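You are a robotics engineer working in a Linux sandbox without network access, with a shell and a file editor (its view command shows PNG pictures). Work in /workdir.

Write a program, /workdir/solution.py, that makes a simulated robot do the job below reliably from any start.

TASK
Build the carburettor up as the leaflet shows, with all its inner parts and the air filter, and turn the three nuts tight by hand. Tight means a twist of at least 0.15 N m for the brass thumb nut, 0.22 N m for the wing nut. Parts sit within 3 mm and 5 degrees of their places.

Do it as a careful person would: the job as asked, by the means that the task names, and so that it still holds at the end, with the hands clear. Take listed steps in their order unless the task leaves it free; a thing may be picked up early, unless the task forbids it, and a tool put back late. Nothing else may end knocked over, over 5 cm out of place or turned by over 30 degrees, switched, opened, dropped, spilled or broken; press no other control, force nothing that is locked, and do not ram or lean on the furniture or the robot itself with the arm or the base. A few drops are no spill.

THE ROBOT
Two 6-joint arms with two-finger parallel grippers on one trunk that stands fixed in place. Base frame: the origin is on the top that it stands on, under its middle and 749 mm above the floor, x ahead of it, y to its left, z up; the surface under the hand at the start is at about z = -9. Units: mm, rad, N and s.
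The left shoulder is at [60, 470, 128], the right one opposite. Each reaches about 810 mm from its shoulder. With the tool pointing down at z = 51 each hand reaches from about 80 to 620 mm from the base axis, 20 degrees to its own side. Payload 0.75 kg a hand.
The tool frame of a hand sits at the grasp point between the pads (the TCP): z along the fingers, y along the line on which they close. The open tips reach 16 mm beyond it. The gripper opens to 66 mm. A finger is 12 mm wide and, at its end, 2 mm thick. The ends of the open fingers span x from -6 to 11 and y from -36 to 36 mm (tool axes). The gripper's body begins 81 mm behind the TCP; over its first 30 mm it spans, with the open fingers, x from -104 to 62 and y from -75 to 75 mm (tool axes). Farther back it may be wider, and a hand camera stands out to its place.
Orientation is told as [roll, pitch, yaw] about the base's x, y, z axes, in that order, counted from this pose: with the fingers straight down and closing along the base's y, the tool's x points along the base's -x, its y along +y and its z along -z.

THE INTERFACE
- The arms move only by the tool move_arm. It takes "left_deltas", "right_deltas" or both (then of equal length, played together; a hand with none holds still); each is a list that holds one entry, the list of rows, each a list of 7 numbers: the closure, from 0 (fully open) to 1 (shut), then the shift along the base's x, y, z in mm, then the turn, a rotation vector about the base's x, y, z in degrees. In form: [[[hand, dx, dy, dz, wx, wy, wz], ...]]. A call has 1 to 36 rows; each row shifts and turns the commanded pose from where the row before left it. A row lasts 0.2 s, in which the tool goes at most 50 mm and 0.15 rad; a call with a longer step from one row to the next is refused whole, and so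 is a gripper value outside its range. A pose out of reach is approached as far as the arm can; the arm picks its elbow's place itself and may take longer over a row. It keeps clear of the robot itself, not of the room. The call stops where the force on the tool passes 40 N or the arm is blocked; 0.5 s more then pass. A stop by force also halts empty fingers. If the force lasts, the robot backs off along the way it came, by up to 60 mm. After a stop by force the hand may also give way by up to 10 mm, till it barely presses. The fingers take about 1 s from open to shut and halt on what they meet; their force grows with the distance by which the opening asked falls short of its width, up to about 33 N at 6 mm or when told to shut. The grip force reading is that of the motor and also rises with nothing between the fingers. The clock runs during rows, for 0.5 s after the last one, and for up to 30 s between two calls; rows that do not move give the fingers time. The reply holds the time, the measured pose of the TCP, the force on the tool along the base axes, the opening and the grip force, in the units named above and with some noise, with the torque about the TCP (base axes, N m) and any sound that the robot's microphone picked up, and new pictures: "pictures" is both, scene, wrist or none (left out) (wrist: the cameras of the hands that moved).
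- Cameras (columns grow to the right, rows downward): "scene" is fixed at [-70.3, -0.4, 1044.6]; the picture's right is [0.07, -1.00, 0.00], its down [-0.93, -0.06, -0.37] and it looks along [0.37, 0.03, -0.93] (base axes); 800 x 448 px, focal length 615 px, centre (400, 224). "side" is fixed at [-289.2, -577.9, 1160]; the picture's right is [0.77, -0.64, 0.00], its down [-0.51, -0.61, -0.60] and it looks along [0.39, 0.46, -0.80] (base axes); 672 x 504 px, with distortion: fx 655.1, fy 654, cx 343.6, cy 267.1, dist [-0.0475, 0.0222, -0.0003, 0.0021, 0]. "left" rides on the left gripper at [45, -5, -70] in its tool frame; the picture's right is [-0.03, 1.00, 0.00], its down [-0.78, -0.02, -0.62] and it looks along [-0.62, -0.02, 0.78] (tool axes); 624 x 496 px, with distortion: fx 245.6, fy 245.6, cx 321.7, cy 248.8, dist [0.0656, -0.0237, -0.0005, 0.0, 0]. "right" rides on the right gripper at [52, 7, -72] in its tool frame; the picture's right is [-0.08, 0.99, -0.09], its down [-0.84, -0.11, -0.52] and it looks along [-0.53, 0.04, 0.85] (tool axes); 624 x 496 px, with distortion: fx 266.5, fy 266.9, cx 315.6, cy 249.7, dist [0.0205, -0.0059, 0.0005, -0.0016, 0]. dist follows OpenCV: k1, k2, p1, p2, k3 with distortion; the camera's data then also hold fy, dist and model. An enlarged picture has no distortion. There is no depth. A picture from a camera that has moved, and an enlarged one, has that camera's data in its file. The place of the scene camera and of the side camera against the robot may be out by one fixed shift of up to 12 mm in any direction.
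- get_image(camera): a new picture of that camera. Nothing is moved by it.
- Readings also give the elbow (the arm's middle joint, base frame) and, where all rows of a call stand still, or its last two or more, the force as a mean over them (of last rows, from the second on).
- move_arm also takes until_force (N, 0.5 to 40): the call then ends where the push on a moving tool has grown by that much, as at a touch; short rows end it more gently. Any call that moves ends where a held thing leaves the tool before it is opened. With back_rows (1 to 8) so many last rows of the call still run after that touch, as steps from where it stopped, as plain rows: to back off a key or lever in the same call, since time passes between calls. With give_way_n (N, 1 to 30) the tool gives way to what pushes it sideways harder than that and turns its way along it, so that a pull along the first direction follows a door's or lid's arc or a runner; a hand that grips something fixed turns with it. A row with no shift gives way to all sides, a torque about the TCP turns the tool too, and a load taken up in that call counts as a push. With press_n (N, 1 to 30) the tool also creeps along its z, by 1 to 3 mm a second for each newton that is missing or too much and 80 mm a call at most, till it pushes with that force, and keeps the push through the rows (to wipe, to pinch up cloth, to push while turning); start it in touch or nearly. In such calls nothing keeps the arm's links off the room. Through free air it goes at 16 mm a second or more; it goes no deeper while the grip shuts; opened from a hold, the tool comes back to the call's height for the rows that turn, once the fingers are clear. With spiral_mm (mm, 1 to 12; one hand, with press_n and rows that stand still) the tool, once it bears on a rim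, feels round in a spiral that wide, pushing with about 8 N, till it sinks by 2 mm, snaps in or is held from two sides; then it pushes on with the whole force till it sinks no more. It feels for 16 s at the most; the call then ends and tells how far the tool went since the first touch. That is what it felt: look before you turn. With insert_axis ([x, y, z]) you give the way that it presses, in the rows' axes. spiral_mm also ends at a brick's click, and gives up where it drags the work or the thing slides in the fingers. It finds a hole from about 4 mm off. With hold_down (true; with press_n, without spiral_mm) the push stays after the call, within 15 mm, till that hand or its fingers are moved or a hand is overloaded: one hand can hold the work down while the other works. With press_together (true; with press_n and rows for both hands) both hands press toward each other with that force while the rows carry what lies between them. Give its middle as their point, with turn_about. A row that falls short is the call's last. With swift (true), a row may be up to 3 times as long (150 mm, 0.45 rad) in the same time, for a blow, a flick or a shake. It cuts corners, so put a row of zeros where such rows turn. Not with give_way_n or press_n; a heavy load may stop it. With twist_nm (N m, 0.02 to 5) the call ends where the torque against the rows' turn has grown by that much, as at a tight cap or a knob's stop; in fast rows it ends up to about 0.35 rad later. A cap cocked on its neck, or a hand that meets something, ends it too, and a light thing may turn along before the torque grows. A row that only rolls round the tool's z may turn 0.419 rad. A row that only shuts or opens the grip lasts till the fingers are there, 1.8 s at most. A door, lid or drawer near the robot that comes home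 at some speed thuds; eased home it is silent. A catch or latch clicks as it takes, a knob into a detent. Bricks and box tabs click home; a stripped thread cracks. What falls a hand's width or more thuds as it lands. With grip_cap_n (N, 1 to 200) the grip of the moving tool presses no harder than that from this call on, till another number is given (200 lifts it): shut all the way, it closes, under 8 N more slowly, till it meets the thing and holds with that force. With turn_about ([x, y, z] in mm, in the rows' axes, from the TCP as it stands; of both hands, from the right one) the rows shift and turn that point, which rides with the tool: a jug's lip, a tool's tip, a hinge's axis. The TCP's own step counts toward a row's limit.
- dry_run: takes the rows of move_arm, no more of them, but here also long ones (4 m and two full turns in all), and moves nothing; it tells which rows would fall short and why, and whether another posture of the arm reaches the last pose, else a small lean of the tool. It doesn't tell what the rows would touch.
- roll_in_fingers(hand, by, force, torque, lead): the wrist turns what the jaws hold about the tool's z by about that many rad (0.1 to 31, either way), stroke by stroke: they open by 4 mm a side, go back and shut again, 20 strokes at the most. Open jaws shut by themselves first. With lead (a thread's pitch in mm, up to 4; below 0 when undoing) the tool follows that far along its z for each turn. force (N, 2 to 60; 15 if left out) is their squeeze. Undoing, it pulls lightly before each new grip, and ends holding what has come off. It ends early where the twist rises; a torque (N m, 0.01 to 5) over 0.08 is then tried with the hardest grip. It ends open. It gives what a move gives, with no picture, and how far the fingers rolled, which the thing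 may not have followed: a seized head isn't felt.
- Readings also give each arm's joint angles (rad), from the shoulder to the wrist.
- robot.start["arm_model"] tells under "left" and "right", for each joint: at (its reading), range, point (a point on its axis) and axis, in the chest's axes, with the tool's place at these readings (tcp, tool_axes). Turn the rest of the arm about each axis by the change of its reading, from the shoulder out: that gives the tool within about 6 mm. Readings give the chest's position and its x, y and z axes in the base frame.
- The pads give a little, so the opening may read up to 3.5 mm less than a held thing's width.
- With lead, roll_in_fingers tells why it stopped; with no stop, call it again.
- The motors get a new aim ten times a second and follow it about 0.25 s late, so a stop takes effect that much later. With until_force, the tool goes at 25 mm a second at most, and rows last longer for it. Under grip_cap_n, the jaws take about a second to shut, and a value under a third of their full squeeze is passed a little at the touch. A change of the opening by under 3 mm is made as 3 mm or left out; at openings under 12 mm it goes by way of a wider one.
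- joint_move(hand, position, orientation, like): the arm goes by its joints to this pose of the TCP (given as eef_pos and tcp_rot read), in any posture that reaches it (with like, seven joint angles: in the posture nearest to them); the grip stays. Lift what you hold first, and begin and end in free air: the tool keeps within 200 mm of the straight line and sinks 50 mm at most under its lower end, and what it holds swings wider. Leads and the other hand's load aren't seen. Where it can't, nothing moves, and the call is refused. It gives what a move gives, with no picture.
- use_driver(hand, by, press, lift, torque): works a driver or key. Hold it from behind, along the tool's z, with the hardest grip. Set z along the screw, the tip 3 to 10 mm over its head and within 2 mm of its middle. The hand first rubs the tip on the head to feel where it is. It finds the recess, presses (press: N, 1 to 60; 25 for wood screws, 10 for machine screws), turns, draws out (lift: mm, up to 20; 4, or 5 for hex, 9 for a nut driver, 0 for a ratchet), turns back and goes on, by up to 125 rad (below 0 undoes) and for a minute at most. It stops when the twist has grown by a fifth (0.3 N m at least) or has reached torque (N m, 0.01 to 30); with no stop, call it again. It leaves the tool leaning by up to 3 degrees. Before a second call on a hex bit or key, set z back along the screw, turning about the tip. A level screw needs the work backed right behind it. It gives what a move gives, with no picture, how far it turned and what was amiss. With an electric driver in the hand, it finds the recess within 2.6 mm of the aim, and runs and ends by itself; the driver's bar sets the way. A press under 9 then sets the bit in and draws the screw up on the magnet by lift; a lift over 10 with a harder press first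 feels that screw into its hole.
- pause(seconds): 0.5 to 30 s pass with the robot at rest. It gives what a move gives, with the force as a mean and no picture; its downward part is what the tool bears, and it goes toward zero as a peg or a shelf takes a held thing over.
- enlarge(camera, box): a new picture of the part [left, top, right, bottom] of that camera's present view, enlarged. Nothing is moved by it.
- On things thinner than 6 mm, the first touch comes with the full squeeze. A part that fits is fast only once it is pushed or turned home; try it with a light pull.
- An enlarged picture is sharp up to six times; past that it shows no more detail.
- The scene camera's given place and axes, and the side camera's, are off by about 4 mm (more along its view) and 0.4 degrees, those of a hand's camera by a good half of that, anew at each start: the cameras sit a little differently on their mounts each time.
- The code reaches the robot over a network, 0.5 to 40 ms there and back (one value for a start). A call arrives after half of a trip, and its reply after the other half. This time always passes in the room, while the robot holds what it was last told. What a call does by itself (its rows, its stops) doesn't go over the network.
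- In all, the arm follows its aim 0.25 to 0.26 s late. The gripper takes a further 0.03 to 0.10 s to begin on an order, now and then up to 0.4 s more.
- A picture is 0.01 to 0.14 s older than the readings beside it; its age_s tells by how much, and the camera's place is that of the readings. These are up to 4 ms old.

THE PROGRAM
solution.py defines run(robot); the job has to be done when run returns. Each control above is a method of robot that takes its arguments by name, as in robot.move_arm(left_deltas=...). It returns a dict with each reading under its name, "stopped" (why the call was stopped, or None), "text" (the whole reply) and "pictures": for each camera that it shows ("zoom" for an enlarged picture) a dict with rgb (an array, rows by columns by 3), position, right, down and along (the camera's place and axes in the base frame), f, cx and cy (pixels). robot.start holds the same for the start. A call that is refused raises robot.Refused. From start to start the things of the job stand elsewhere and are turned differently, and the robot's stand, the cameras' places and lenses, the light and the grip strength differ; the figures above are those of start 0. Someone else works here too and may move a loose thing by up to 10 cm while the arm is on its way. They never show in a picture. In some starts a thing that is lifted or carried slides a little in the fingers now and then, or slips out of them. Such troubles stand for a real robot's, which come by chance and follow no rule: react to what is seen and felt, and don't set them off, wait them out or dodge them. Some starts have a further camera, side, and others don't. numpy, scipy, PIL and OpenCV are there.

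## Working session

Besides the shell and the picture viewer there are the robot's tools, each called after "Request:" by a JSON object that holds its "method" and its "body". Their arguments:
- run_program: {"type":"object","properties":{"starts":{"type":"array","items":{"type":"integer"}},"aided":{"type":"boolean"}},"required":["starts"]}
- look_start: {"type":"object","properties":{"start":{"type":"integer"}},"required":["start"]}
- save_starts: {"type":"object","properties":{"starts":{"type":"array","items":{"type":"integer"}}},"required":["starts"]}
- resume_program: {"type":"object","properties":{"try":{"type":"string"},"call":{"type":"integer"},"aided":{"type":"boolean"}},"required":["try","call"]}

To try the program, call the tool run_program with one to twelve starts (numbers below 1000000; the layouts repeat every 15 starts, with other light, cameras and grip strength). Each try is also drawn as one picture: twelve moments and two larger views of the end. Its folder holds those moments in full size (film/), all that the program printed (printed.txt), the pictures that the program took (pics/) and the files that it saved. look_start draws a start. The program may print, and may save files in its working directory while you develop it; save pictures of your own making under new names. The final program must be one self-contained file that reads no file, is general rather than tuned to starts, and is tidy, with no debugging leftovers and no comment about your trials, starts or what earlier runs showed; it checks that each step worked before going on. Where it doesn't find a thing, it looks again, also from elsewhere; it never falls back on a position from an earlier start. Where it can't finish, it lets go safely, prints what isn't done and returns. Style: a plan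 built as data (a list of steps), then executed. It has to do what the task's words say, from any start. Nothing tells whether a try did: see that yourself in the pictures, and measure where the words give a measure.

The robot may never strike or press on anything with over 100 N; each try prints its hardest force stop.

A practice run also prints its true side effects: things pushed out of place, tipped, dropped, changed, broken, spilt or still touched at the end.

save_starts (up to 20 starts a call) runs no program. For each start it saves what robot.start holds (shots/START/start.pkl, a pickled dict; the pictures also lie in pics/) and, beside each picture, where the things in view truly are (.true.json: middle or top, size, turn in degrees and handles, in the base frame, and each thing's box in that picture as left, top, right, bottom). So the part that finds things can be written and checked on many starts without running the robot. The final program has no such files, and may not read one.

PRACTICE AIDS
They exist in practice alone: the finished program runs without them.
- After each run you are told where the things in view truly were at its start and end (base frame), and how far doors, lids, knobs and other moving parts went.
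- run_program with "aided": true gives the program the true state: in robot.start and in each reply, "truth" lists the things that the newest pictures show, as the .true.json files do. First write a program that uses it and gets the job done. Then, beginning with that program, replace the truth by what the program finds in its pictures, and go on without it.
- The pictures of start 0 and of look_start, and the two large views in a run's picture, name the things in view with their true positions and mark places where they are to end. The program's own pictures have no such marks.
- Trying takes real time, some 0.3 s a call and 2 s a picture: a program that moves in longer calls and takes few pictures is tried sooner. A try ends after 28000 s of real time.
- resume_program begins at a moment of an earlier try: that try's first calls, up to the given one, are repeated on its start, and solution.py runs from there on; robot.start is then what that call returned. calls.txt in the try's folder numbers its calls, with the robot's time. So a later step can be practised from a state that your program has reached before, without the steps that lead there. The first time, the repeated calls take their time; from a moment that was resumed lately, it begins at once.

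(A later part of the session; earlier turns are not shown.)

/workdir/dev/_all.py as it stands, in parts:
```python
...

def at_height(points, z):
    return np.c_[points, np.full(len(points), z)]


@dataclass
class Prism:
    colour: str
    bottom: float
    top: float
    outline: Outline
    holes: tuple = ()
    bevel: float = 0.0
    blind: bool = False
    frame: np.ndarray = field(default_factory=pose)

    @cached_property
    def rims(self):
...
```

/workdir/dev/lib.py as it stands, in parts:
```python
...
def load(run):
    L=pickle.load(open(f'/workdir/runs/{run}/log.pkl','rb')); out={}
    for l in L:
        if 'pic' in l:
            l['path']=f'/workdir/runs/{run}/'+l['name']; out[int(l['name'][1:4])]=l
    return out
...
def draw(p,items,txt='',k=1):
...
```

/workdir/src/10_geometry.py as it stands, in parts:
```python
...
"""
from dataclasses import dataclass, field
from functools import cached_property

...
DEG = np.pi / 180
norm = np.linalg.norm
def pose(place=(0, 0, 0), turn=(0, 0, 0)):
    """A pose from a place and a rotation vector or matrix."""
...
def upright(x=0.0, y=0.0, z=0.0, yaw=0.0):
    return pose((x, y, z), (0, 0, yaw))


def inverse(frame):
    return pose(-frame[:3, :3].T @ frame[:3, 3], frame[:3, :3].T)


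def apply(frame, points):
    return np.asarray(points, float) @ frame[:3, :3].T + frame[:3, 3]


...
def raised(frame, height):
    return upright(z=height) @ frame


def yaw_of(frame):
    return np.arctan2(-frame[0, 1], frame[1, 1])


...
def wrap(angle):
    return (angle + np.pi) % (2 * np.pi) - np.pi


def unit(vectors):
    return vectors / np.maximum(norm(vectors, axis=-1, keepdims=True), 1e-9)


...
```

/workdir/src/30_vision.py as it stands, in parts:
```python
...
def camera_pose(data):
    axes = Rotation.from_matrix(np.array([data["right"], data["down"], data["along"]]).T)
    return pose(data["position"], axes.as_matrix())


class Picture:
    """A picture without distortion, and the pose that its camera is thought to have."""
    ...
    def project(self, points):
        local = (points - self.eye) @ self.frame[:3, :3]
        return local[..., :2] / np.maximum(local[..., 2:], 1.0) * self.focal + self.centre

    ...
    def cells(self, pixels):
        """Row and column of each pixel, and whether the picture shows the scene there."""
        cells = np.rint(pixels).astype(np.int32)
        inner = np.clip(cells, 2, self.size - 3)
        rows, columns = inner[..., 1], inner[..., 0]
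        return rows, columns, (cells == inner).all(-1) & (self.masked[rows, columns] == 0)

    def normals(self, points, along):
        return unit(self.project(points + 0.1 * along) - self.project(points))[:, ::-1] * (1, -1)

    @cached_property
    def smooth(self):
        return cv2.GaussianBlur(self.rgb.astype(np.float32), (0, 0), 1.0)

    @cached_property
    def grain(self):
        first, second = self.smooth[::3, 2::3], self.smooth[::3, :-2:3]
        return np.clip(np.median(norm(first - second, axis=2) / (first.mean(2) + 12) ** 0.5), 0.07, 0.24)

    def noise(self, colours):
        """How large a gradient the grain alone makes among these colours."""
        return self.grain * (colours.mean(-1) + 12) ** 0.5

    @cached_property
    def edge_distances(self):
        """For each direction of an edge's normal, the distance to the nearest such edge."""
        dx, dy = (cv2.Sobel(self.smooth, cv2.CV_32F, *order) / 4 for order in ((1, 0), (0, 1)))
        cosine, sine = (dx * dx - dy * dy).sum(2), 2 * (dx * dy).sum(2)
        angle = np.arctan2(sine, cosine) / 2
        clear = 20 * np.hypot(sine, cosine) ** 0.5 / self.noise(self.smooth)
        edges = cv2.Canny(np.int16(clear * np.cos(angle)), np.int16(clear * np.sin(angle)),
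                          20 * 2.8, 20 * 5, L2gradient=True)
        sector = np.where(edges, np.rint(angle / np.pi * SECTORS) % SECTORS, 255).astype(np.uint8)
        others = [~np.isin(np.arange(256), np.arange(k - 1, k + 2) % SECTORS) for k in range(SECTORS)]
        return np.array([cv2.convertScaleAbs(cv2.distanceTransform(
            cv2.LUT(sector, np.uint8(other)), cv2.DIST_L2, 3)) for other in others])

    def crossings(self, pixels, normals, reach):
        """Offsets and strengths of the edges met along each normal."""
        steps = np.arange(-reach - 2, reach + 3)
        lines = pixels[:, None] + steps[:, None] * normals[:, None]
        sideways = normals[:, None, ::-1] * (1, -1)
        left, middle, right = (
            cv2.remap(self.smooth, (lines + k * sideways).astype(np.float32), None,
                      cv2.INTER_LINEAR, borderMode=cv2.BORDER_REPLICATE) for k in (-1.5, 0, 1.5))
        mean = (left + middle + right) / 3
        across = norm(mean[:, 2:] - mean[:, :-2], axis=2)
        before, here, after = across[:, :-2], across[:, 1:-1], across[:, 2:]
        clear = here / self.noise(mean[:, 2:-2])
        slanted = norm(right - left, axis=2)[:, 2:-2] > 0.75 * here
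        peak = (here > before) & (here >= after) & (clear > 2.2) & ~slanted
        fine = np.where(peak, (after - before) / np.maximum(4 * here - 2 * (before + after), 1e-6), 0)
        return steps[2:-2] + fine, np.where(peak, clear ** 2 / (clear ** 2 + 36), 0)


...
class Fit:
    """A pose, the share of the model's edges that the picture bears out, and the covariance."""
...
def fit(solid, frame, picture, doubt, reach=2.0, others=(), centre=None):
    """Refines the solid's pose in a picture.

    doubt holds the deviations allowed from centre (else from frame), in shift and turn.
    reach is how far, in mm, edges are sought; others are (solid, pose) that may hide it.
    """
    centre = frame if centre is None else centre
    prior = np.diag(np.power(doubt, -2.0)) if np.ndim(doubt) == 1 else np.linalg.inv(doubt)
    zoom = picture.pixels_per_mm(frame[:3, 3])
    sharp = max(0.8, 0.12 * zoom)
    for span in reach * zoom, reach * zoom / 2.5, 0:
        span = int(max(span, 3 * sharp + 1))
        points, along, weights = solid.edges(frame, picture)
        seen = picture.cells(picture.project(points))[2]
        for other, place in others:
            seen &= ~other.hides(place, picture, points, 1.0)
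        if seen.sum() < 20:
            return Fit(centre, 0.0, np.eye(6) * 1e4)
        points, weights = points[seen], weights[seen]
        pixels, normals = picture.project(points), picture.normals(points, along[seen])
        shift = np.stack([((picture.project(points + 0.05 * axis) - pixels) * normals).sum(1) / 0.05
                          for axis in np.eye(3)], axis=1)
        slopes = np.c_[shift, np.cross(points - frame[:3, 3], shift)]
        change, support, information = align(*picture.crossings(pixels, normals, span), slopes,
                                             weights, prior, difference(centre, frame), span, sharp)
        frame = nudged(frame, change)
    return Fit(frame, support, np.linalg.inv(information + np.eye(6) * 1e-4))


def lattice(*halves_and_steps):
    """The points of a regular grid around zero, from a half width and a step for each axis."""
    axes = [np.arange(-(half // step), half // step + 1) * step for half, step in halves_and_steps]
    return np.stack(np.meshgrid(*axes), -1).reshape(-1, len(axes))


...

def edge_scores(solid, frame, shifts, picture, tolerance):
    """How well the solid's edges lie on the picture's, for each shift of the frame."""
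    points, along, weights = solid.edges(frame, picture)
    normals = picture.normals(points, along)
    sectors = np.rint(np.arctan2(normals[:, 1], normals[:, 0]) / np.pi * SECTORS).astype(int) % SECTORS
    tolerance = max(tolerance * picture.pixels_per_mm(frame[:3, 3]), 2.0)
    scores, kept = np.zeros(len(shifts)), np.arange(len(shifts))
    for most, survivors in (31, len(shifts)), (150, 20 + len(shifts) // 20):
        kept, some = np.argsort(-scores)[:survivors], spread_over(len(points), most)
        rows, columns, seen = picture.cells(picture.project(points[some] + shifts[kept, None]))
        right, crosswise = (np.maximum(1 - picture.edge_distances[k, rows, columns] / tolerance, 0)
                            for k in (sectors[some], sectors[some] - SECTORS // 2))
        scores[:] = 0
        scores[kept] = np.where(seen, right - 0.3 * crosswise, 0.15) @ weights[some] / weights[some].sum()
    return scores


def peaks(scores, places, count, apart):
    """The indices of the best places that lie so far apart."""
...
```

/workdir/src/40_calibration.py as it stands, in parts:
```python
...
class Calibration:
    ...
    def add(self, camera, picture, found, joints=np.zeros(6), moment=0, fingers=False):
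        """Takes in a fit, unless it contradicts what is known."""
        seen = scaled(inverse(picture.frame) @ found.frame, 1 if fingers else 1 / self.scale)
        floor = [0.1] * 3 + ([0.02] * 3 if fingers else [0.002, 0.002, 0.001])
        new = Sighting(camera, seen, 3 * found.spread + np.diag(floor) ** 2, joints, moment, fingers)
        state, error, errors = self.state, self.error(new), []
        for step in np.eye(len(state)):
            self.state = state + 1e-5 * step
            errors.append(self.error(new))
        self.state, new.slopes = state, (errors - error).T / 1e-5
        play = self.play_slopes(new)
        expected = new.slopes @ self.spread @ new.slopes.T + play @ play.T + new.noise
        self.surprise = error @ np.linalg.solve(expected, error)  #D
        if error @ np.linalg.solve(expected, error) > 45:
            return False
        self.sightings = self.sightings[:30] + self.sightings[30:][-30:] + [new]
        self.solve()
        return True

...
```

View /workdir/v/a.png

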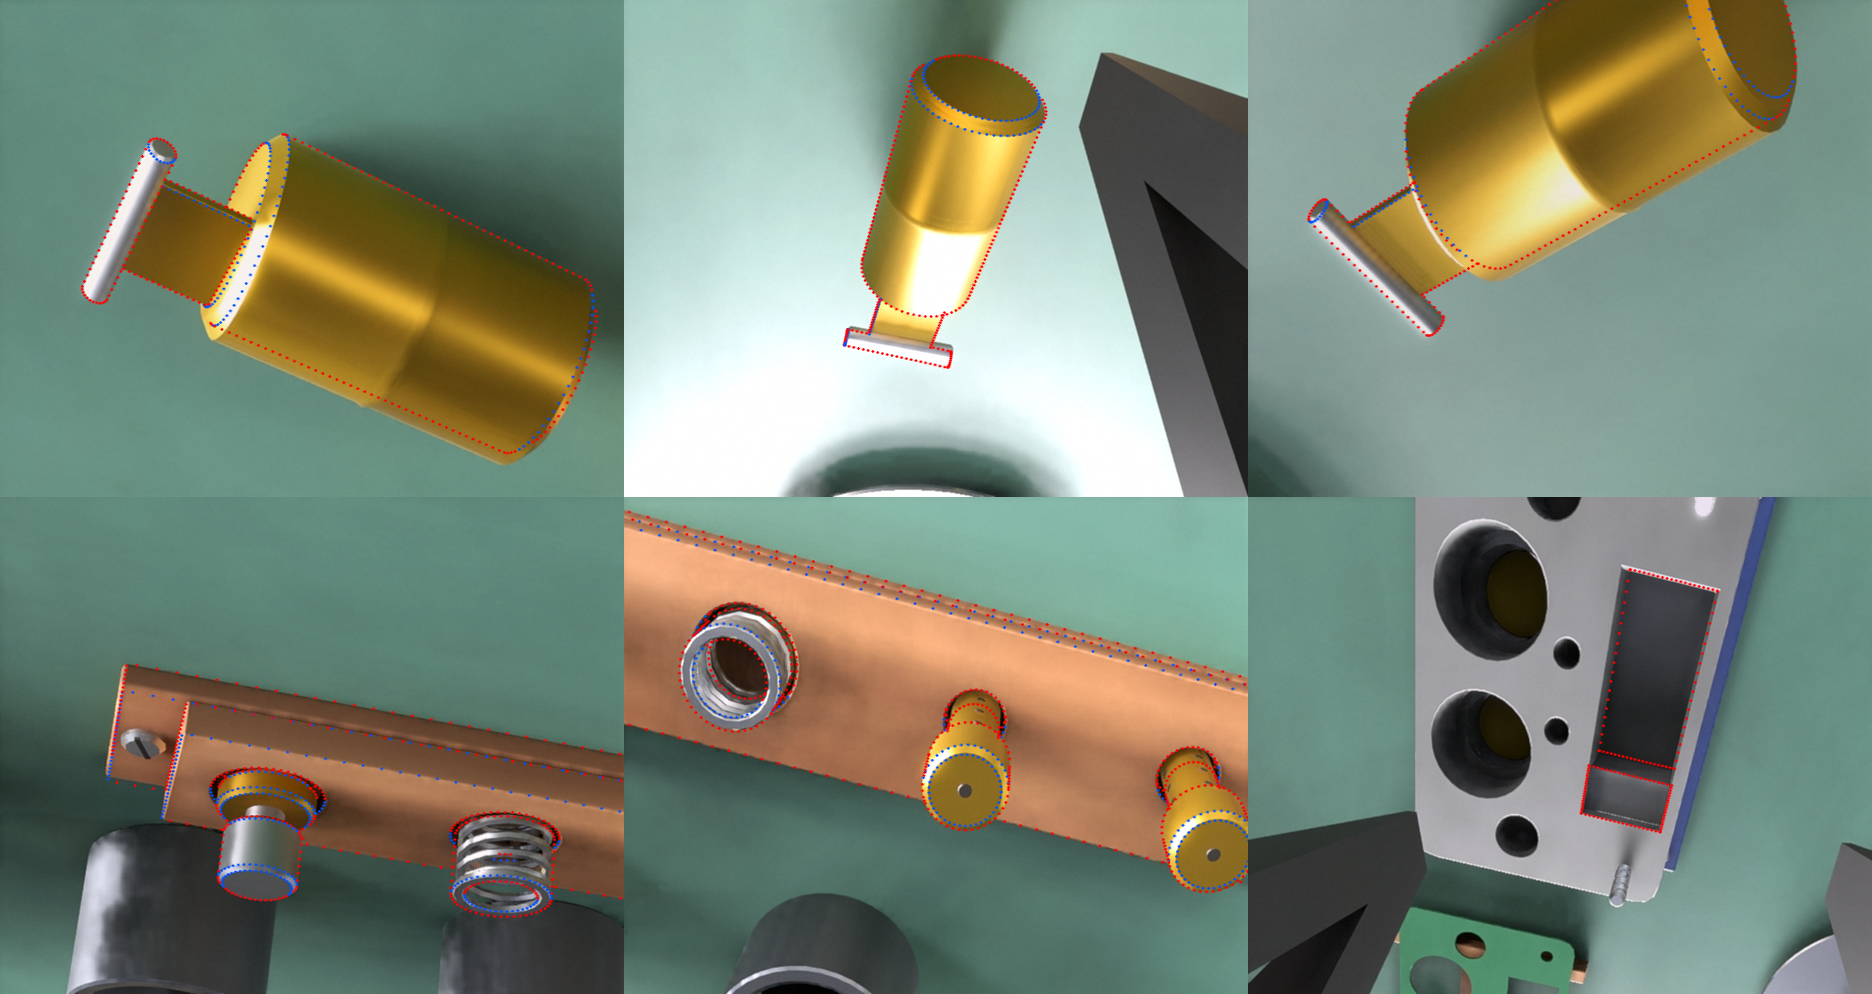

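```bash
cd /workdir && cat > src/20_shapes.py <<'E'
# ---------------------------------------------------------------------------------------------
# Shapes: parts are stacks of prisms whose outlines and holes are boxes with round corners
# ---------------------------------------------------------------------------------------------


@dataclass(frozen=True)
class Outline:
    half_x: float
    half_y: float
    corner: float = 0.0
    x: float = 0.0
    y: float = 0.0

    def distance(self, points):
        """How far the points lie outside (negative: inside)."""
        u = np.abs(points[..., 0] - self.x) - self.half_x + self.corner
        v = np.abs(points[..., 1] - self.y) - self.half_y + self.corner
        return corner_distance(u, v) - self.corner

    def samples(self):
        """Points along the outline, and their outward normals."""
        if self.corner == self.half_x:
            angles = np.linspace(0, 2 * np.pi, int(17 * self.corner ** 0.5), endpoint=False)
            normals = np.c_[np.cos(angles), np.sin(angles)]
            return normals * self.corner + (self.x, self.y), normals
        points, normals = [], []
        for nx, ny in (1, 0), (0, 1), (-1, 0), (0, -1):
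            half = (self.half_y if nx else self.half_x) - self.corner
            count = int(1 + 6 * half ** 0.5)
            for along in (np.arange(count) * 2 + 1 - count) / count * half:
                points.append((nx * self.half_x + ny * along, ny * self.half_y + nx * along))
                normals.append((nx, ny))
        return np.array(points) + (self.x, self.y), np.array(normals, float)


def corner_distance(u, v):
    return np.hypot(np.maximum(u, 0), np.maximum(v, 0)) + np.minimum(np.maximum(u, v), 0)


def circle(radius, x=0.0, y=0.0):
    return Outline(radius, radius, radius, x, y)


def pair(radius, x, y):
    return circle(radius, -x, y), circle(radius, x, y)


@dataclass
class Prism:
    bottom: float
    top: float
    outline: Outline
    holes: tuple = ()
    bevel: float = 0.0
    blind: bool = False
    frame: np.ndarray = field(default_factory=pose)

    @cached_property
    def local(self):
        return np.linalg.inv(self.frame)

    @cached_property
    def rims(self):
        """Per edge sample: place, direction, and the normals of the two faces that meet there."""
        b, root = self.bevel, 0.5 ** 0.5
        corners = [(b, 0, (0, 1), (root, root)), (0, b, (root, root), (1, 0))]
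        rows = []
        for shape in (self.outline, *self.holes):
            points, normals = shape.samples()
            normals = normals if shape is self.outline else -normals
            along = at_height(normals[:, ::-1] * (-1, 1), 0)
            ends = (self.top, 1), (self.bottom, -1)
            for z, up in ends[:1] if self.blind and shape is not self.outline else ends:
                for inset, drop, *faces in corners if b else [(0, 0, (0, 1), (1, 0))]:
                    faces = [at_height(normals * out, rise * up) for out, rise in faces]
                    rows.append([at_height(points - normals * inset, z - up * drop), along, *faces])
        return np.concatenate(rows, axis=1)

    @cached_property
    def core(self):
        """Points spread through the material."""
        shape, half = self.outline, (self.top - self.bottom) / 2
        points = lattice((shape.half_x, shape.half_x / 12), (shape.half_y, shape.half_y / 12),
                         (half, 0.6 * half)) + (shape.x, shape.y, self.bottom + half)
        depth = self.depth(points)
        points = points[depth > min(2.0, 0.6 * depth.max())]
        count = int(3 + (shape.half_x * shape.half_y) ** 0.5)
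        return apply(self.frame, points[spread_over(len(points), count)])

    def depth(self, points):
        """How far the points lie inside the material, seen along the prism."""
        depth = -self.outline.distance(points)
        for hole in self.holes:
            depth = np.minimum(depth, hole.distance(points))
        return depth

    def distance(self, points):
        points = apply(self.local, points)
        beyond = np.maximum(points[:, 2] - self.top, self.bottom - points[:, 2])
        return corner_distance(-self.depth(points), beyond)

    def edges(self, eye):
        """The edge samples that face the eye: places, directions and which are silhouette."""
        eye = apply(self.local, eye)
        points, along, first, second = self.rims
        facing = sum(((eye - points) * face).sum(1) > 0 for face in (first, second))
        points, along, outer = points[facing > 0], along[facing > 0], facing[facing > 0] == 1
        shape = self.outline
        to_eye = eye[:2] - (shape.x, shape.y)
        if shape.corner == shape.half_x < norm(to_eye) and self.top - self.bottom > 4:
            heights = np.arange(self.bottom + self.bevel + 0.7, self.top - self.bevel, 1.2)
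            for side in -1, 1:
                angle = np.arctan2(*to_eye[::-1]) + side * np.arccos(shape.corner / norm(to_eye))
                foot = shape.x + shape.corner * np.cos(angle), shape.y + shape.corner * np.sin(angle)
                points = np.r_[points, [(*foot, z) for z in heights]]
                along = np.r_[along, [(0, 0, 1)] * len(heights)]
                outer = np.r_[outer, [True] * len(heights)]
        return apply(self.frame, points), along @ self.frame[:3, :3].T, outer

    def hides(self, points, eye, margin):
        """Which points the prism, grown by the margin, hides from the eye."""
        points, shape = apply(self.local, points), self.outline
        rays = unit(apply(self.local, eye) - points)
        margin -= 0.05 + 0.55 * self.bevel
        rise = np.where(np.abs(rays[:, 2]) < 1e-6, 1e-6, rays[:, 2])
        ends = (np.array([[self.bottom - margin], [self.top + margin]]) - points[:, 2]) / rise
        flat = np.maximum(norm(rays[:, :2], axis=1), 1e-6)
        middle = (((shape.x, shape.y) - points[:, :2]) * rays[:, :2]).sum(1) / flat ** 2
        half = (np.hypot(shape.half_x, shape.half_y) - 0.41 * shape.corner + margin) / flat
        first = np.maximum(np.maximum(ends.min(0), middle - half), 0)
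        last = np.minimum(ends.max(0), middle + half)
        hidden = first < last
        steps = np.linspace(first[hidden], last[hidden], 7)[..., None]
        hidden[hidden] = (self.depth(points[hidden] + steps * rays[hidden]) > -margin).any(0)
        return hidden


def tube(bottom, top, radius, bore=0.0, bevel=0.0, frame=pose()):
    return Prism(bottom, top, circle(radius), (circle(bore),) if bore else (), bevel, frame=frame)


def moved(prisms, frame):
    return [replace(prism, frame=frame @ prism.frame) for prism in prisms]


@dataclass
class Solid:
    """Prisms at the size that the parts have at this start."""
    prisms: list
    scale: float = 1.0

    @cached_property
    def skin(self):
        points = np.concatenate([apply(prism.frame, prism.rims[0]) for prism in self.prisms])
        return points[spread_over(len(points), 200)] * self.scale

    @cached_property
    def core(self):
        return np.concatenate([prism.core for prism in self.prisms]) * self.scale

    @cached_property
    def middle(self):
        return (self.skin.min(0) + self.skin.max(0)) / 2

    @cached_property
    def radius(self):
        return norm(self.skin - self.middle, axis=1).max()

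    def distance(self, frame, points):
        """How far each point is from the solid; exact up to 40 mm."""
        points = apply(inverse(frame), points)
        out = norm(points - self.middle, axis=1) - self.radius
        near = out < 40
        if near.any():
            local = points[near] / self.scale
            out[near] = self.scale * np.min([prism.distance(local) for prism in self.prisms], axis=0)
        return out

    def eye(self, frame, picture):
        return apply(inverse(frame), picture.eye) / self.scale

    def hides(self, frame, picture, points, margin=0.0):
        local, eye = apply(inverse(frame), points) / self.scale, self.eye(frame, picture)
        return np.any([prism.hides(local, eye, margin) for prism in self.prisms], axis=0)

    def edges(self, frame, picture):
        """The edge samples in view, in the base frame: places, directions and weights."""
        found = [prism.edges(self.eye(frame, picture)) for prism in self.prisms]
        points, along, outer = map(np.concatenate, zip(*found))
        points = apply(frame, points * self.scale)
        seen = ~self.hides(frame, picture, points)
        return points[seen], along[seen] @ frame[:3, :3].T, np.where(outer[seen], 1.0, 0.5)


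@dataclass
class Hand:
    """The gripper in the tool's frame, opened this far."""
    gap: float

    # Sections through a finger: z, x from and to, y from and to (outwards from the gap).
    SECTIONS = [(16, -1.7, 8.45, 0, 1.3), (-20, -10.1, 18.55, 1.3, 8.4),
                (-40, -15, 24.2, 2, 17), (-52, -18, 27.5, 2.4, 50)]

    @cached_property
    def fingers(self):
        """The corners, by finger and section."""
        corners = np.array([[(far, inner, z), (near, inner, z), (near, outer, z), (far, outer, z)]
                            for z, far, near, inner, outer in self.SECTIONS]) + (0, self.gap / 2, 0)
        return np.array([corners, corners * (1, -1, 1)])

    @cached_property
    def finger_skin(self):
        rings = np.concatenate([self.fingers, (self.fingers + np.roll(self.fingers, 1, 2)) / 2], 2)
        lower = np.linspace(rings[:, 0], rings[:, 1], 10)
        return np.r_[lower.reshape(-1, 3), rings[:, 2:].reshape(-1, 3)]

    def edges(self, frame, picture):
        ends = [(finger[0, 0], finger[0, 1]) for finger in self.fingers]
        ends += [(finger[0, k], finger[1, k]) for finger in self.fingers for k in range(3)]
        points = np.concatenate([np.linspace(*line, 22)[1:-1] for line in ends])
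        along = np.repeat([unit(last - first) for first, last in ends], 20, axis=0)
        return apply(frame, points), along @ frame[:3, :3].T, np.ones(len(points))


E
python - <<'E'
p='src/10_geometry.py'; s=open(p).read()
s=s.replace("import dataclass, field","import dataclass, field, replace")
s+='''def at_height(points, z):
    return np.c_[points, np.full(len(points), z)]


def lattice(*halves_and_steps):
    """The points of a regular grid around zero, from a half width and a step for each axis."""
    axes = [np.arange(-int(half / step + 1e-6), half / step + 1e-6) * step for half, step in halves_and_steps]
    return np.stack(np.meshgrid(*axes), -1).reshape(-1, len(axes))


def spread_over(count, most):
    """At most so many indices, evenly spread."""
    return np.linspace(0, count - 1, min(count, most)).astype(int)


'''
open(p,'w').write(s)
p='src/30_vision.py'; s=open(p).read()
s=s[:s.index("def lattice")]+s[s.index("def edge_scores"):]
s=s.replace('''    def crossings(self''','''    @cached_property
    def colours(self):
        """Generous masks of the colours that the parts and the bench have."""
        red, green, blue = cv2.split(np.log(self.smooth + 10))
        red, blue = red - green, blue - green
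        return {
            "green": red < -0.17,
            "grey": (red > -0.17) & (red < 0.17) & (blue - red > -0.33),
            "white": (red > -0.17) & (blue > -0.35) & (green > np.median(green[::5, ::5]) + 0.15),
            "brass": (red > -0.12) & (blue - red < -0.28) & (blue + red < -0.05),
            "orange": red > 0.2,
            "wood": red > 0.1,
        }

    def share(self, points, colours):
        """The share of the points (the last but one axis) that show one of these colours."""
        rows, columns, seen = self.cells(self.project(points))
        matches = np.any([self.colours[name][rows, columns] for name in colours.split()], axis=0)
        return np.where(seen, matches, 0.3).mean(-1)

    def crossings(self''')
s=s.replace('''    return Fit(frame, support, np.linalg.inv(information + np.eye(6) * 1e-4))''','''    ray = np.r_[frame[:3, 3] - picture.eye, 0, 0, 0] * 0.4 / np.linalg.eigvalsh(np.cov(pixels.T))[0] ** 0.5
    spread = 3 * np.linalg.inv(information + 3 * prior) + np.outer(ray, ray)
    return Fit(frame, support * min(1.0, 3 * seen.mean()), spread)''')
open(p,'w').write(s)
p='src/40_calibration.py'; s=open(p).read()
s=s.replace("3 * found.spread","found.spread"); open(p,'w').write(s)
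E
cat > src/25_parts.py <<'E'
# ---------------------------------------------------------------------------------------------
# The parts, at scale 1: z up from the foot (the body: from its top face), x along the body
# ---------------------------------------------------------------------------------------------

ROUND = 24


@dataclass
class Grip:
    """Where the fingertips hold a part. They close along its y, turned by yaw."""
    width: float
    z: float
    x: float = 0.0
    y: float = 0.0
    yaw: float = 0.0
    room: float = 7.0
    cost: float = 0.0


@dataclass(eq=False)
class Kind:
    """turns: how many ways round it looks the same. mark: a round feature to search for first."""
    name: str
    colours: str
    prisms: list
    grips: list = ()
    turns: int = ROUND
    mark: list = None
    mark_play: float = 3.0
    levels: tuple = (0,)
    squeeze: float = 20.0
    twist: float = 0.0


ALONG_X, ALONG_Y = (0, np.pi / 2, 0), (np.pi / 2, 0, 0)
DECK, CHAMBER, HORN = Outline(69, 49, 8), Outline(38.1, 15.1, y=29), upright(y=-25)

BODY = Kind("body", "grey", [
    Prism(-30, 0, DECK, (*pair(18.15, 23, -25), *pair(8.4, 53, -9), *pair(4.3, 12, 1), CHAMBER), blind=True),
    *[Prism(0, 25.7, stud) for stud in pair(2.95, 57, 34)], Prism(-70, -67, Outline(80, 60.8))],
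    turns=1, mark=[Prism(0, 0, circle(18.15, 23, -25))], mark_play=4, levels=(70,))
CHOKE = Kind("choke tube", "grey", [tube(0, 30, 17.6, 14.2, 0.75)], [Grip(35.2, 22)])
BOOSTER = Kind("booster venturi", "brass", [
    tube(5, 15, 17.6, 13, 0.65), tube(2, 14.5, 6, 3.9), tube(0, 5, 13.6, 11),
    *[Prism(11, 13.4, Outline(3.3, 1.1, x=9.5), frame=upright(yaw=k * 120 * DEG)) for k in range(3)]],
    [Grip(35.2, 8)], turns=3, mark=[tube(5, 15, 17.6, 13)])
EMULSION = Kind("emulsion tube", "brass", [tube(0, 25.6, 4), tube(25.6, 37, 6, 0, 0.8)],
                [Grip(12, 29.5)])
SPRING = Kind("pump spring", "grey", [tube(0, 16, 7.75, 5.65)], [Grip(15.5, 11)])
PLUNGER = Kind("pump plunger", "grey brass", [tube(0, 9.1, 7.6, 0, 0.65), tube(12, 21, 6, 0, 0.65)],
               [Grip(12, 15)])
STRAINER = Kind("fuel strainer", "white", [tube(0, 25.4, 7.3), tube(25.4, 36, 7.85, 0, 0.5)],
                [Grip(15.7, 29.5)], squeeze=12)
FLOAT = Kind("float", "brass", [
    tube(-35.9, 18.1, 13.3, 0, 1.8, pose((0, 0, 15.5), ALONG_X) @ np.diag([1.15, 1, 1, 1])),
    Prism(24.6, 26.1, Outline(8, 7.6, x=26)), tube(-12.9, 12.9, 2, frame=pose((33.9, 0, 26.6), ALONG_Y))],
    [Grip(26.7, 14.5, x=-4)], turns=1, mark=[Prism(15, 16, circle(13.3, -9))], mark_play=16, squeeze=12)
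GASKET = Kind("gasket", "green", [
    Prism(0, 1.6, DECK, (*pair(18.4, 23, -25), *pair(8.75, 53, -9), *pair(6.6, 12, 1),
                         *pair(3.55, 57, 34), CHAMBER))],
    [Grip(21, -3, x=side * 23, y=3.4, room=5) for side in (-1, 1)],
    turns=1, mark=[Prism(0, 1.6, circle(18.4, 23, -25))], mark_play=6, levels=(11, 0), squeeze=12)
COVER = Kind("top cover", "grey", [
    Prism(0, 13, DECK, (*pair(18.7, 23, -25), *pair(9, 53, -9), *pair(3.5, 57, 34))),
    Prism(13, 16.1, Outline(40.4, 18.2, y=28.6)), Prism(13, 18.2, circle(60.8), pair(18.7, 23, 0), frame=HORN),
    tube(18.2, 24.1, 44, 42.1, frame=HORN), Prism(18.2, 36.6, Outline(3.25, 19.5), frame=HORN),
    tube(36.6, 76.3, 2.95, frame=HORN)],
    [Grip(39, 26, y=-25), Grip(6.5, 23, y=-15, yaw=np.pi / 2, cost=0.5)],
    turns=1, mark=[tube(18, 18, 60.8, frame=HORN), tube(24, 24, 43, frame=HORN)], mark_play=5, squeeze=200)
THUMB_NUT = Kind("thumb nut", "brass", [tube(0, 5, 6.9, 3.1), tube(5, 19, 9.7, 3.1)],
                 [Grip(19.4, 9)], twist=0.15)
FILTER = Kind("filter element", "orange brass",
              [tube(0, 4.4, 60, 46), tube(4.4, 33.6, 58.5, 47.5), tube(33.6, 38, 60, 46)],
              [Grip(14, 24, y=53)], squeeze=15)
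LID = Kind("filter lid", "grey", [tube(0, 4, 44), tube(4, 6.2, 62), tube(4.7, 17, 19.1, 0, 1.5), tube(17, 17, 3.7)],
           [Grip(38.2, 10)], squeeze=200)
WING_NUT = Kind("wing nut", "grey", [
    tube(0, 10.9, 7.4, 3.25, 0.6),
    *[Prism(-3.5, 3.5, Outline(7.8, 1.45), frame=upright(yaw=yaw) @ pose((10, 0, 10.5), (0, -0.95, 0)))
      for yaw in (0, np.pi)]],
    [Grip(14.8, 4)], turns=2, mark=[tube(0, 10.9, 7.4, 3.25)], twist=0.22)

RACK_SLOTS = [(EMULSION, upright(-55, 0, 4)), (EMULSION, upright(-19, 0, 4)),
              (SPRING, upright(19, 0, 4)), (PLUNGER, upright(57, 0, 4))]
RACK = Kind("rack", "wood", [
    Prism(0, 4, Outline(81.5, 14.7)),
    Prism(4, 9.7, Outline(72, 14.7), (circle(5, -55), circle(5, -19), circle(8.6, 19), circle(8.8, 57)))],
    turns=1, mark=[tube(9, 10, 12)], mark_play=60)


E
cat > src/35_search.py <<'E'
def ways_round(kind, step):
    """Turns about z that together show a part of this kind every way round."""
    whole = 2 * np.pi / kind.turns
    return [upright(yaw=yaw) for yaw in ([0] if kind.turns == ROUND else np.arange(0, whole, step))]


def likeness(kind, solid, found, picture):
    """How far a fit looks like this kind, by its edges and its colour."""
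    plain = edge_scores(solid, found.frame, np.zeros((1, 3)), picture, 1.0)[0]
    share = picture.share(apply(found.frame, solid.core), kind.colours)
    return (found.support + plain) / 2 * min(1.0, 0.3 + share)


def marks_in(picture, kind, mark, places, count):
    """The places at which the picture is most like the kind's round mark."""
    shares = picture.share(places[:, None] + mark.core[spread_over(len(mark.core), 8)], kind.colours)
    if kind in (BODY, GASKET):
        shares[:] = 1
    places, shares = places[shares > 0.35], shares[shares > 0.35]
    patches = np.rint(places[:, :2] / (0.2 * picture.eye[2])) @ (1, 1000)
    scores = np.zeros(len(places))
    for patch in np.unique(patches):
        some = patches == patch
        middle = places[some].mean(0)
        scores[some] = edge_scores(mark, pose(middle), places[some] - middle, picture, 2.5)
    return places[peaks((scores + 0.1) * np.minimum(1, 0.2 + shares), places, count, 10 + kind.mark_play)]


def candidates(picture, kind, scale, bench, area, count=8):
    """Where the picture may show this kind standing on the bench: (likeness, pose), best first."""
    solid, mark = Solid(kind.prisms, scale), Solid(kind.mark or kind.prisms, scale)
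    places = at_height(area, bench + kind.levels[0] * scale)
    places = places[picture.cells(picture.project(places + mark.middle))[2]]
    step = np.clip(solid.radius / 25, 1.5, 3)
    pivot, shifts = pose(mark.middle), lattice((kind.mark_play, step), (kind.mark_play, step), (0, 1))
    found = []
    for place in marks_in(picture, kind, mark, places, count):
        frames = [pose(place) @ pivot @ turn @ inverse(pivot) for turn in ways_round(kind, 3 * step / solid.radius)]
        scores = np.array([edge_scores(solid, frame, shifts, picture, 1.7 * step) for frame in frames])
        fits = [fit(solid, raised(pose(shifts[scores[k].argmax()]) @ frames[k], (level - kind.levels[0]) * scale),
                    picture, [9, 9, 3, 0.02, 0.02, 0.1], 3 * step)
                for k in np.argsort(-scores.max(1))[:3] for level in kind.levels]
        found.append(max(((likeness(kind, solid, one, picture), one.frame) for one in fits), key=itemgetter(0)))
    return sorted(found, key=itemgetter(0), reverse=True)


def stitched(whole, tiles):
    """One sharp picture from a whole view and enlarged pieces of it, each with its own exposure."""
    zoom = tiles[0]["f"] / whole["f"]
    canvas = cv2.resize(np.ascontiguousarray(whole["rgb"], np.uint8), None, fx=zoom, fy=zoom)
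    for tile in tiles:
        k = tiles[0]["f"] / tile["f"]
        corner = zoom * np.array([whole["cx"], whole["cy"]]) - k * np.array([tile["cx"], tile["cy"]])
        left, top = np.ceil(np.maximum(corner, 0)).astype(int)
        height, width = (k * np.array(tile["rgb"].shape[:2])).astype(int) - 2
        piece = canvas[top:top + height, left:left + width]
        shift = corner - (left, top) + (k - 1) / 2
        sharp = cv2.warpAffine(np.float32(tile["rgb"]), np.c_[k * np.eye(2), shift], piece.shape[1::-1],
                               borderMode=cv2.BORDER_REPLICATE)
        gain = (cv2.blur(np.float32(piece), (81, 81)) + 1) / (cv2.blur(sharp, (81, 81)) + 1)
        piece[:] = np.clip(sharp * gain, 0, 255)
    return {"rgb": canvas, **{key: zoom * whole[key] for key in ("f", "cx", "cy")}}


E
sed -i 's/^from functools import cached_property/from functools import cached_property\nfrom operator import itemgetter/' src/10_geometry.py
cat > dev/t20.py <<'E'
from lib import *
import json
def truth(s):
    d={}
    for c in('scene','side','left','right'):
        for t in json.load(open(f'/workdir/shots/{s}/pics/000_{c}.true.json'))['things']: d[t['name'],tuple(t['centre'])]=t
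    return list(d.values())
SC=.957*np.array([1.038,.970,1.006,.992,1.002,.977,.977,.976,.990,1.017,1.020,1.016,.989,1.020,1.010])
def mosaic(s,cam):
    D=[dict(l['pic'],rgb=cv2.imread(l['path'])[:,:,::-1]) for l in load('007_start%d'%s).values() if l['cam']==cam]
    return Picture(stitched(D[0],D[1:]),camera_pose(D[0]))
AREA=lattice((390,2.5),(620,2.5))+(210,0)
if __name__=='__main__':
 for s in map(int,sys.argv[1:]):
  T=truth(s); sc=SC[s%15]; pl=[t for t in T if 'plunger' in t['name']][0]; P=upright(*pl['centre'][:2],pl['foot_top_z'][0]-4,pl['yaw']*DEG)
  T+=[dict(name='rack',centre=apply(P,[-57*sc,0,0]),yaw=pl['yaw']),dict(name='body',centre=apply(P,[148,55,0]),yaw=pl['yaw'])]
  for cam in('scene','side'):
    p=mosaic(s,cam); out=[]; t0=time.time(); bench=-5; items=[]
    for kind,n in[(BODY,1),(RACK,1),(CHOKE,2),(BOOSTER,2),(STRAINER,1),(FLOAT,1),(GASKET,1),(COVER,1),(THUMB_NUT,2),(FILTER,1),(LID,1),(WING_NUT,1)]:
        t1=time.time(); c=candidates(p,kind,.96 if kind is BODY else sc,bench,AREA); S=Solid(kind.prisms,sc); o=''
        if kind is BODY: bench=fit(S,c[0][1],p,[20,20,20,.01,.01,.1],3).frame[2,3]-70*sc
        c=[c[k] for k in peaks([x[0] for x in c],np.array([x[1][:3,3] for x in c]),n+1,S.radius)]
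        for v,F in c:
            ok=any(kind.name in t['name'] and norm(apply(F,S.middle)[:2]-t['centre'][:2])<25 and (kind.turns>1 or abs(wrap(yaw_of(F)-t['yaw']*DEG))<.15) for t in T)
            o+='%d%s'%(v*100,'+' if ok else '-')
        items+=[(S,F) for v,F in c[:n]]
        out.append(kind.name.split()[-1 if kind in(LID,COVER,STRAINER) else 0][:3]+o)
    print(s,cam[:2],' '.join(out),'%.0fs'%(time.time()-t0),flush=True); cv2.imwrite('../v/m%d%s.png'%(s,cam),draw(p,items))
E
cd dev; (python t20.py 0 1 > o1 2>&1 & python t20.py 4 14 > o2 2>&1; wait; cat o1 o2)
```

```text
Traceback (most recent call last):
  File "/workdir/dev/t20.py", line 20, in <module>
    t1=time.time(); c=candidates(p,kind,.96 if kind is BODY else sc,bench,AREA); S=Solid(kind.prisms,sc); o=''
                      ~~~~~~~~~~^^^^^^^^^^^^^^^^^^^^^^^^^^^^^^^^^^^^^^^^^^^^^^^
  File "/workdir/dev/_all.py", line 701, in candidates
    for place in marks_in(picture, kind, mark, places, count):
                 ~~~~~~~~^^^^^^^^^^^^^^^^^^^^^^^^^^^^^^^^^^^^
  File "/workdir/dev/_all.py", line 680, in marks_in
    shares = picture.share(places[:, None] + mark.core[spread_over(len(mark.core), 8)], kind.colours)
                                             ^^^^^^^^^
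  File "/workdir/dev/_all.py", line 302, in core
    return np.concatenate([prism.core for prism in self.prisms]) * self.scale
                           ^^^^^^^^^^
  File "/workdir/dev/_all.py", line 226, in core
    points = lattice((shape.half_x, shape.half_x / 12), (shape.half_y, shape.half_y / 12),
             ~~~~~~~^^^^^^^^^^^^^^^^^^^^^^^^^^^^^^^^^^^^^^^^^^^^^^^^^^^^^^^^^^^^^^^^^^^^^^
  File "/workdir/dev/_all.py", line 92, in lattice
    axes = [np.arange(-int(half / step + 1e-6), half / step + 1e-6) * step for half, step in halves_and_steps]
                           ~~~~~^~~~~~
ZeroDivisionError: float division by zero
Traceback (most recent call last):
  File "/workdir/dev/t20.py", line 20, in <module>
    t1=time.time(); c=candidates(p,kind,.96 if kind is BODY else sc,bench,AREA); S=Solid(kind.prisms,sc); o=''
                      ~~~~~~~~~~^^^^^^^^^^^^^^^^^^^^^^^^^^^^^^^^^^^^^^^^^^^^^^^
  File "/workdir/dev/_all.py", line 701, in candidates
    for place in marks_in(picture, kind, mark, places, count):
                 ~~~~~~~~^^^^^^^^^^^^^^^^^^^^^^^^^^^^^^^^^^^^
  File "/workdir/dev/_all.py", line 680, in marks_in
    shares = picture.share(places[:, None] + mark.core[spread_over(len(mark.core), 8)], kind.colours)
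                                             ^^^^^^^^^
  File "/workdir/dev/_all.py", line 302, in core
    return np.concatenate([prism.core for prism in self.prisms]) * self.scale
                           ^^^^^^^^^^
  File "/workdir/dev/_all.py", line 226, in core
    points = lattice((shape.half_x, shape.half_x / 12), (shape.half_y, shape.half_y / 12),
             ~~~~~~~^^^^^^^^^^^^^^^^^^^^^^^^^^^^^^^^^^^^^^^^^^^^^^^^^^^^^^^^^^^^^^^^^^^^^^
  File "/workdir/dev/_all.py", line 92, in lattice
    axes = [np.arange(-int(half / step + 1e-6), half / step + 1e-6) * step for half, step in halves_and_steps]
                           ~~~~~^~~~~~
ZeroDivisionError: float division by zero
```

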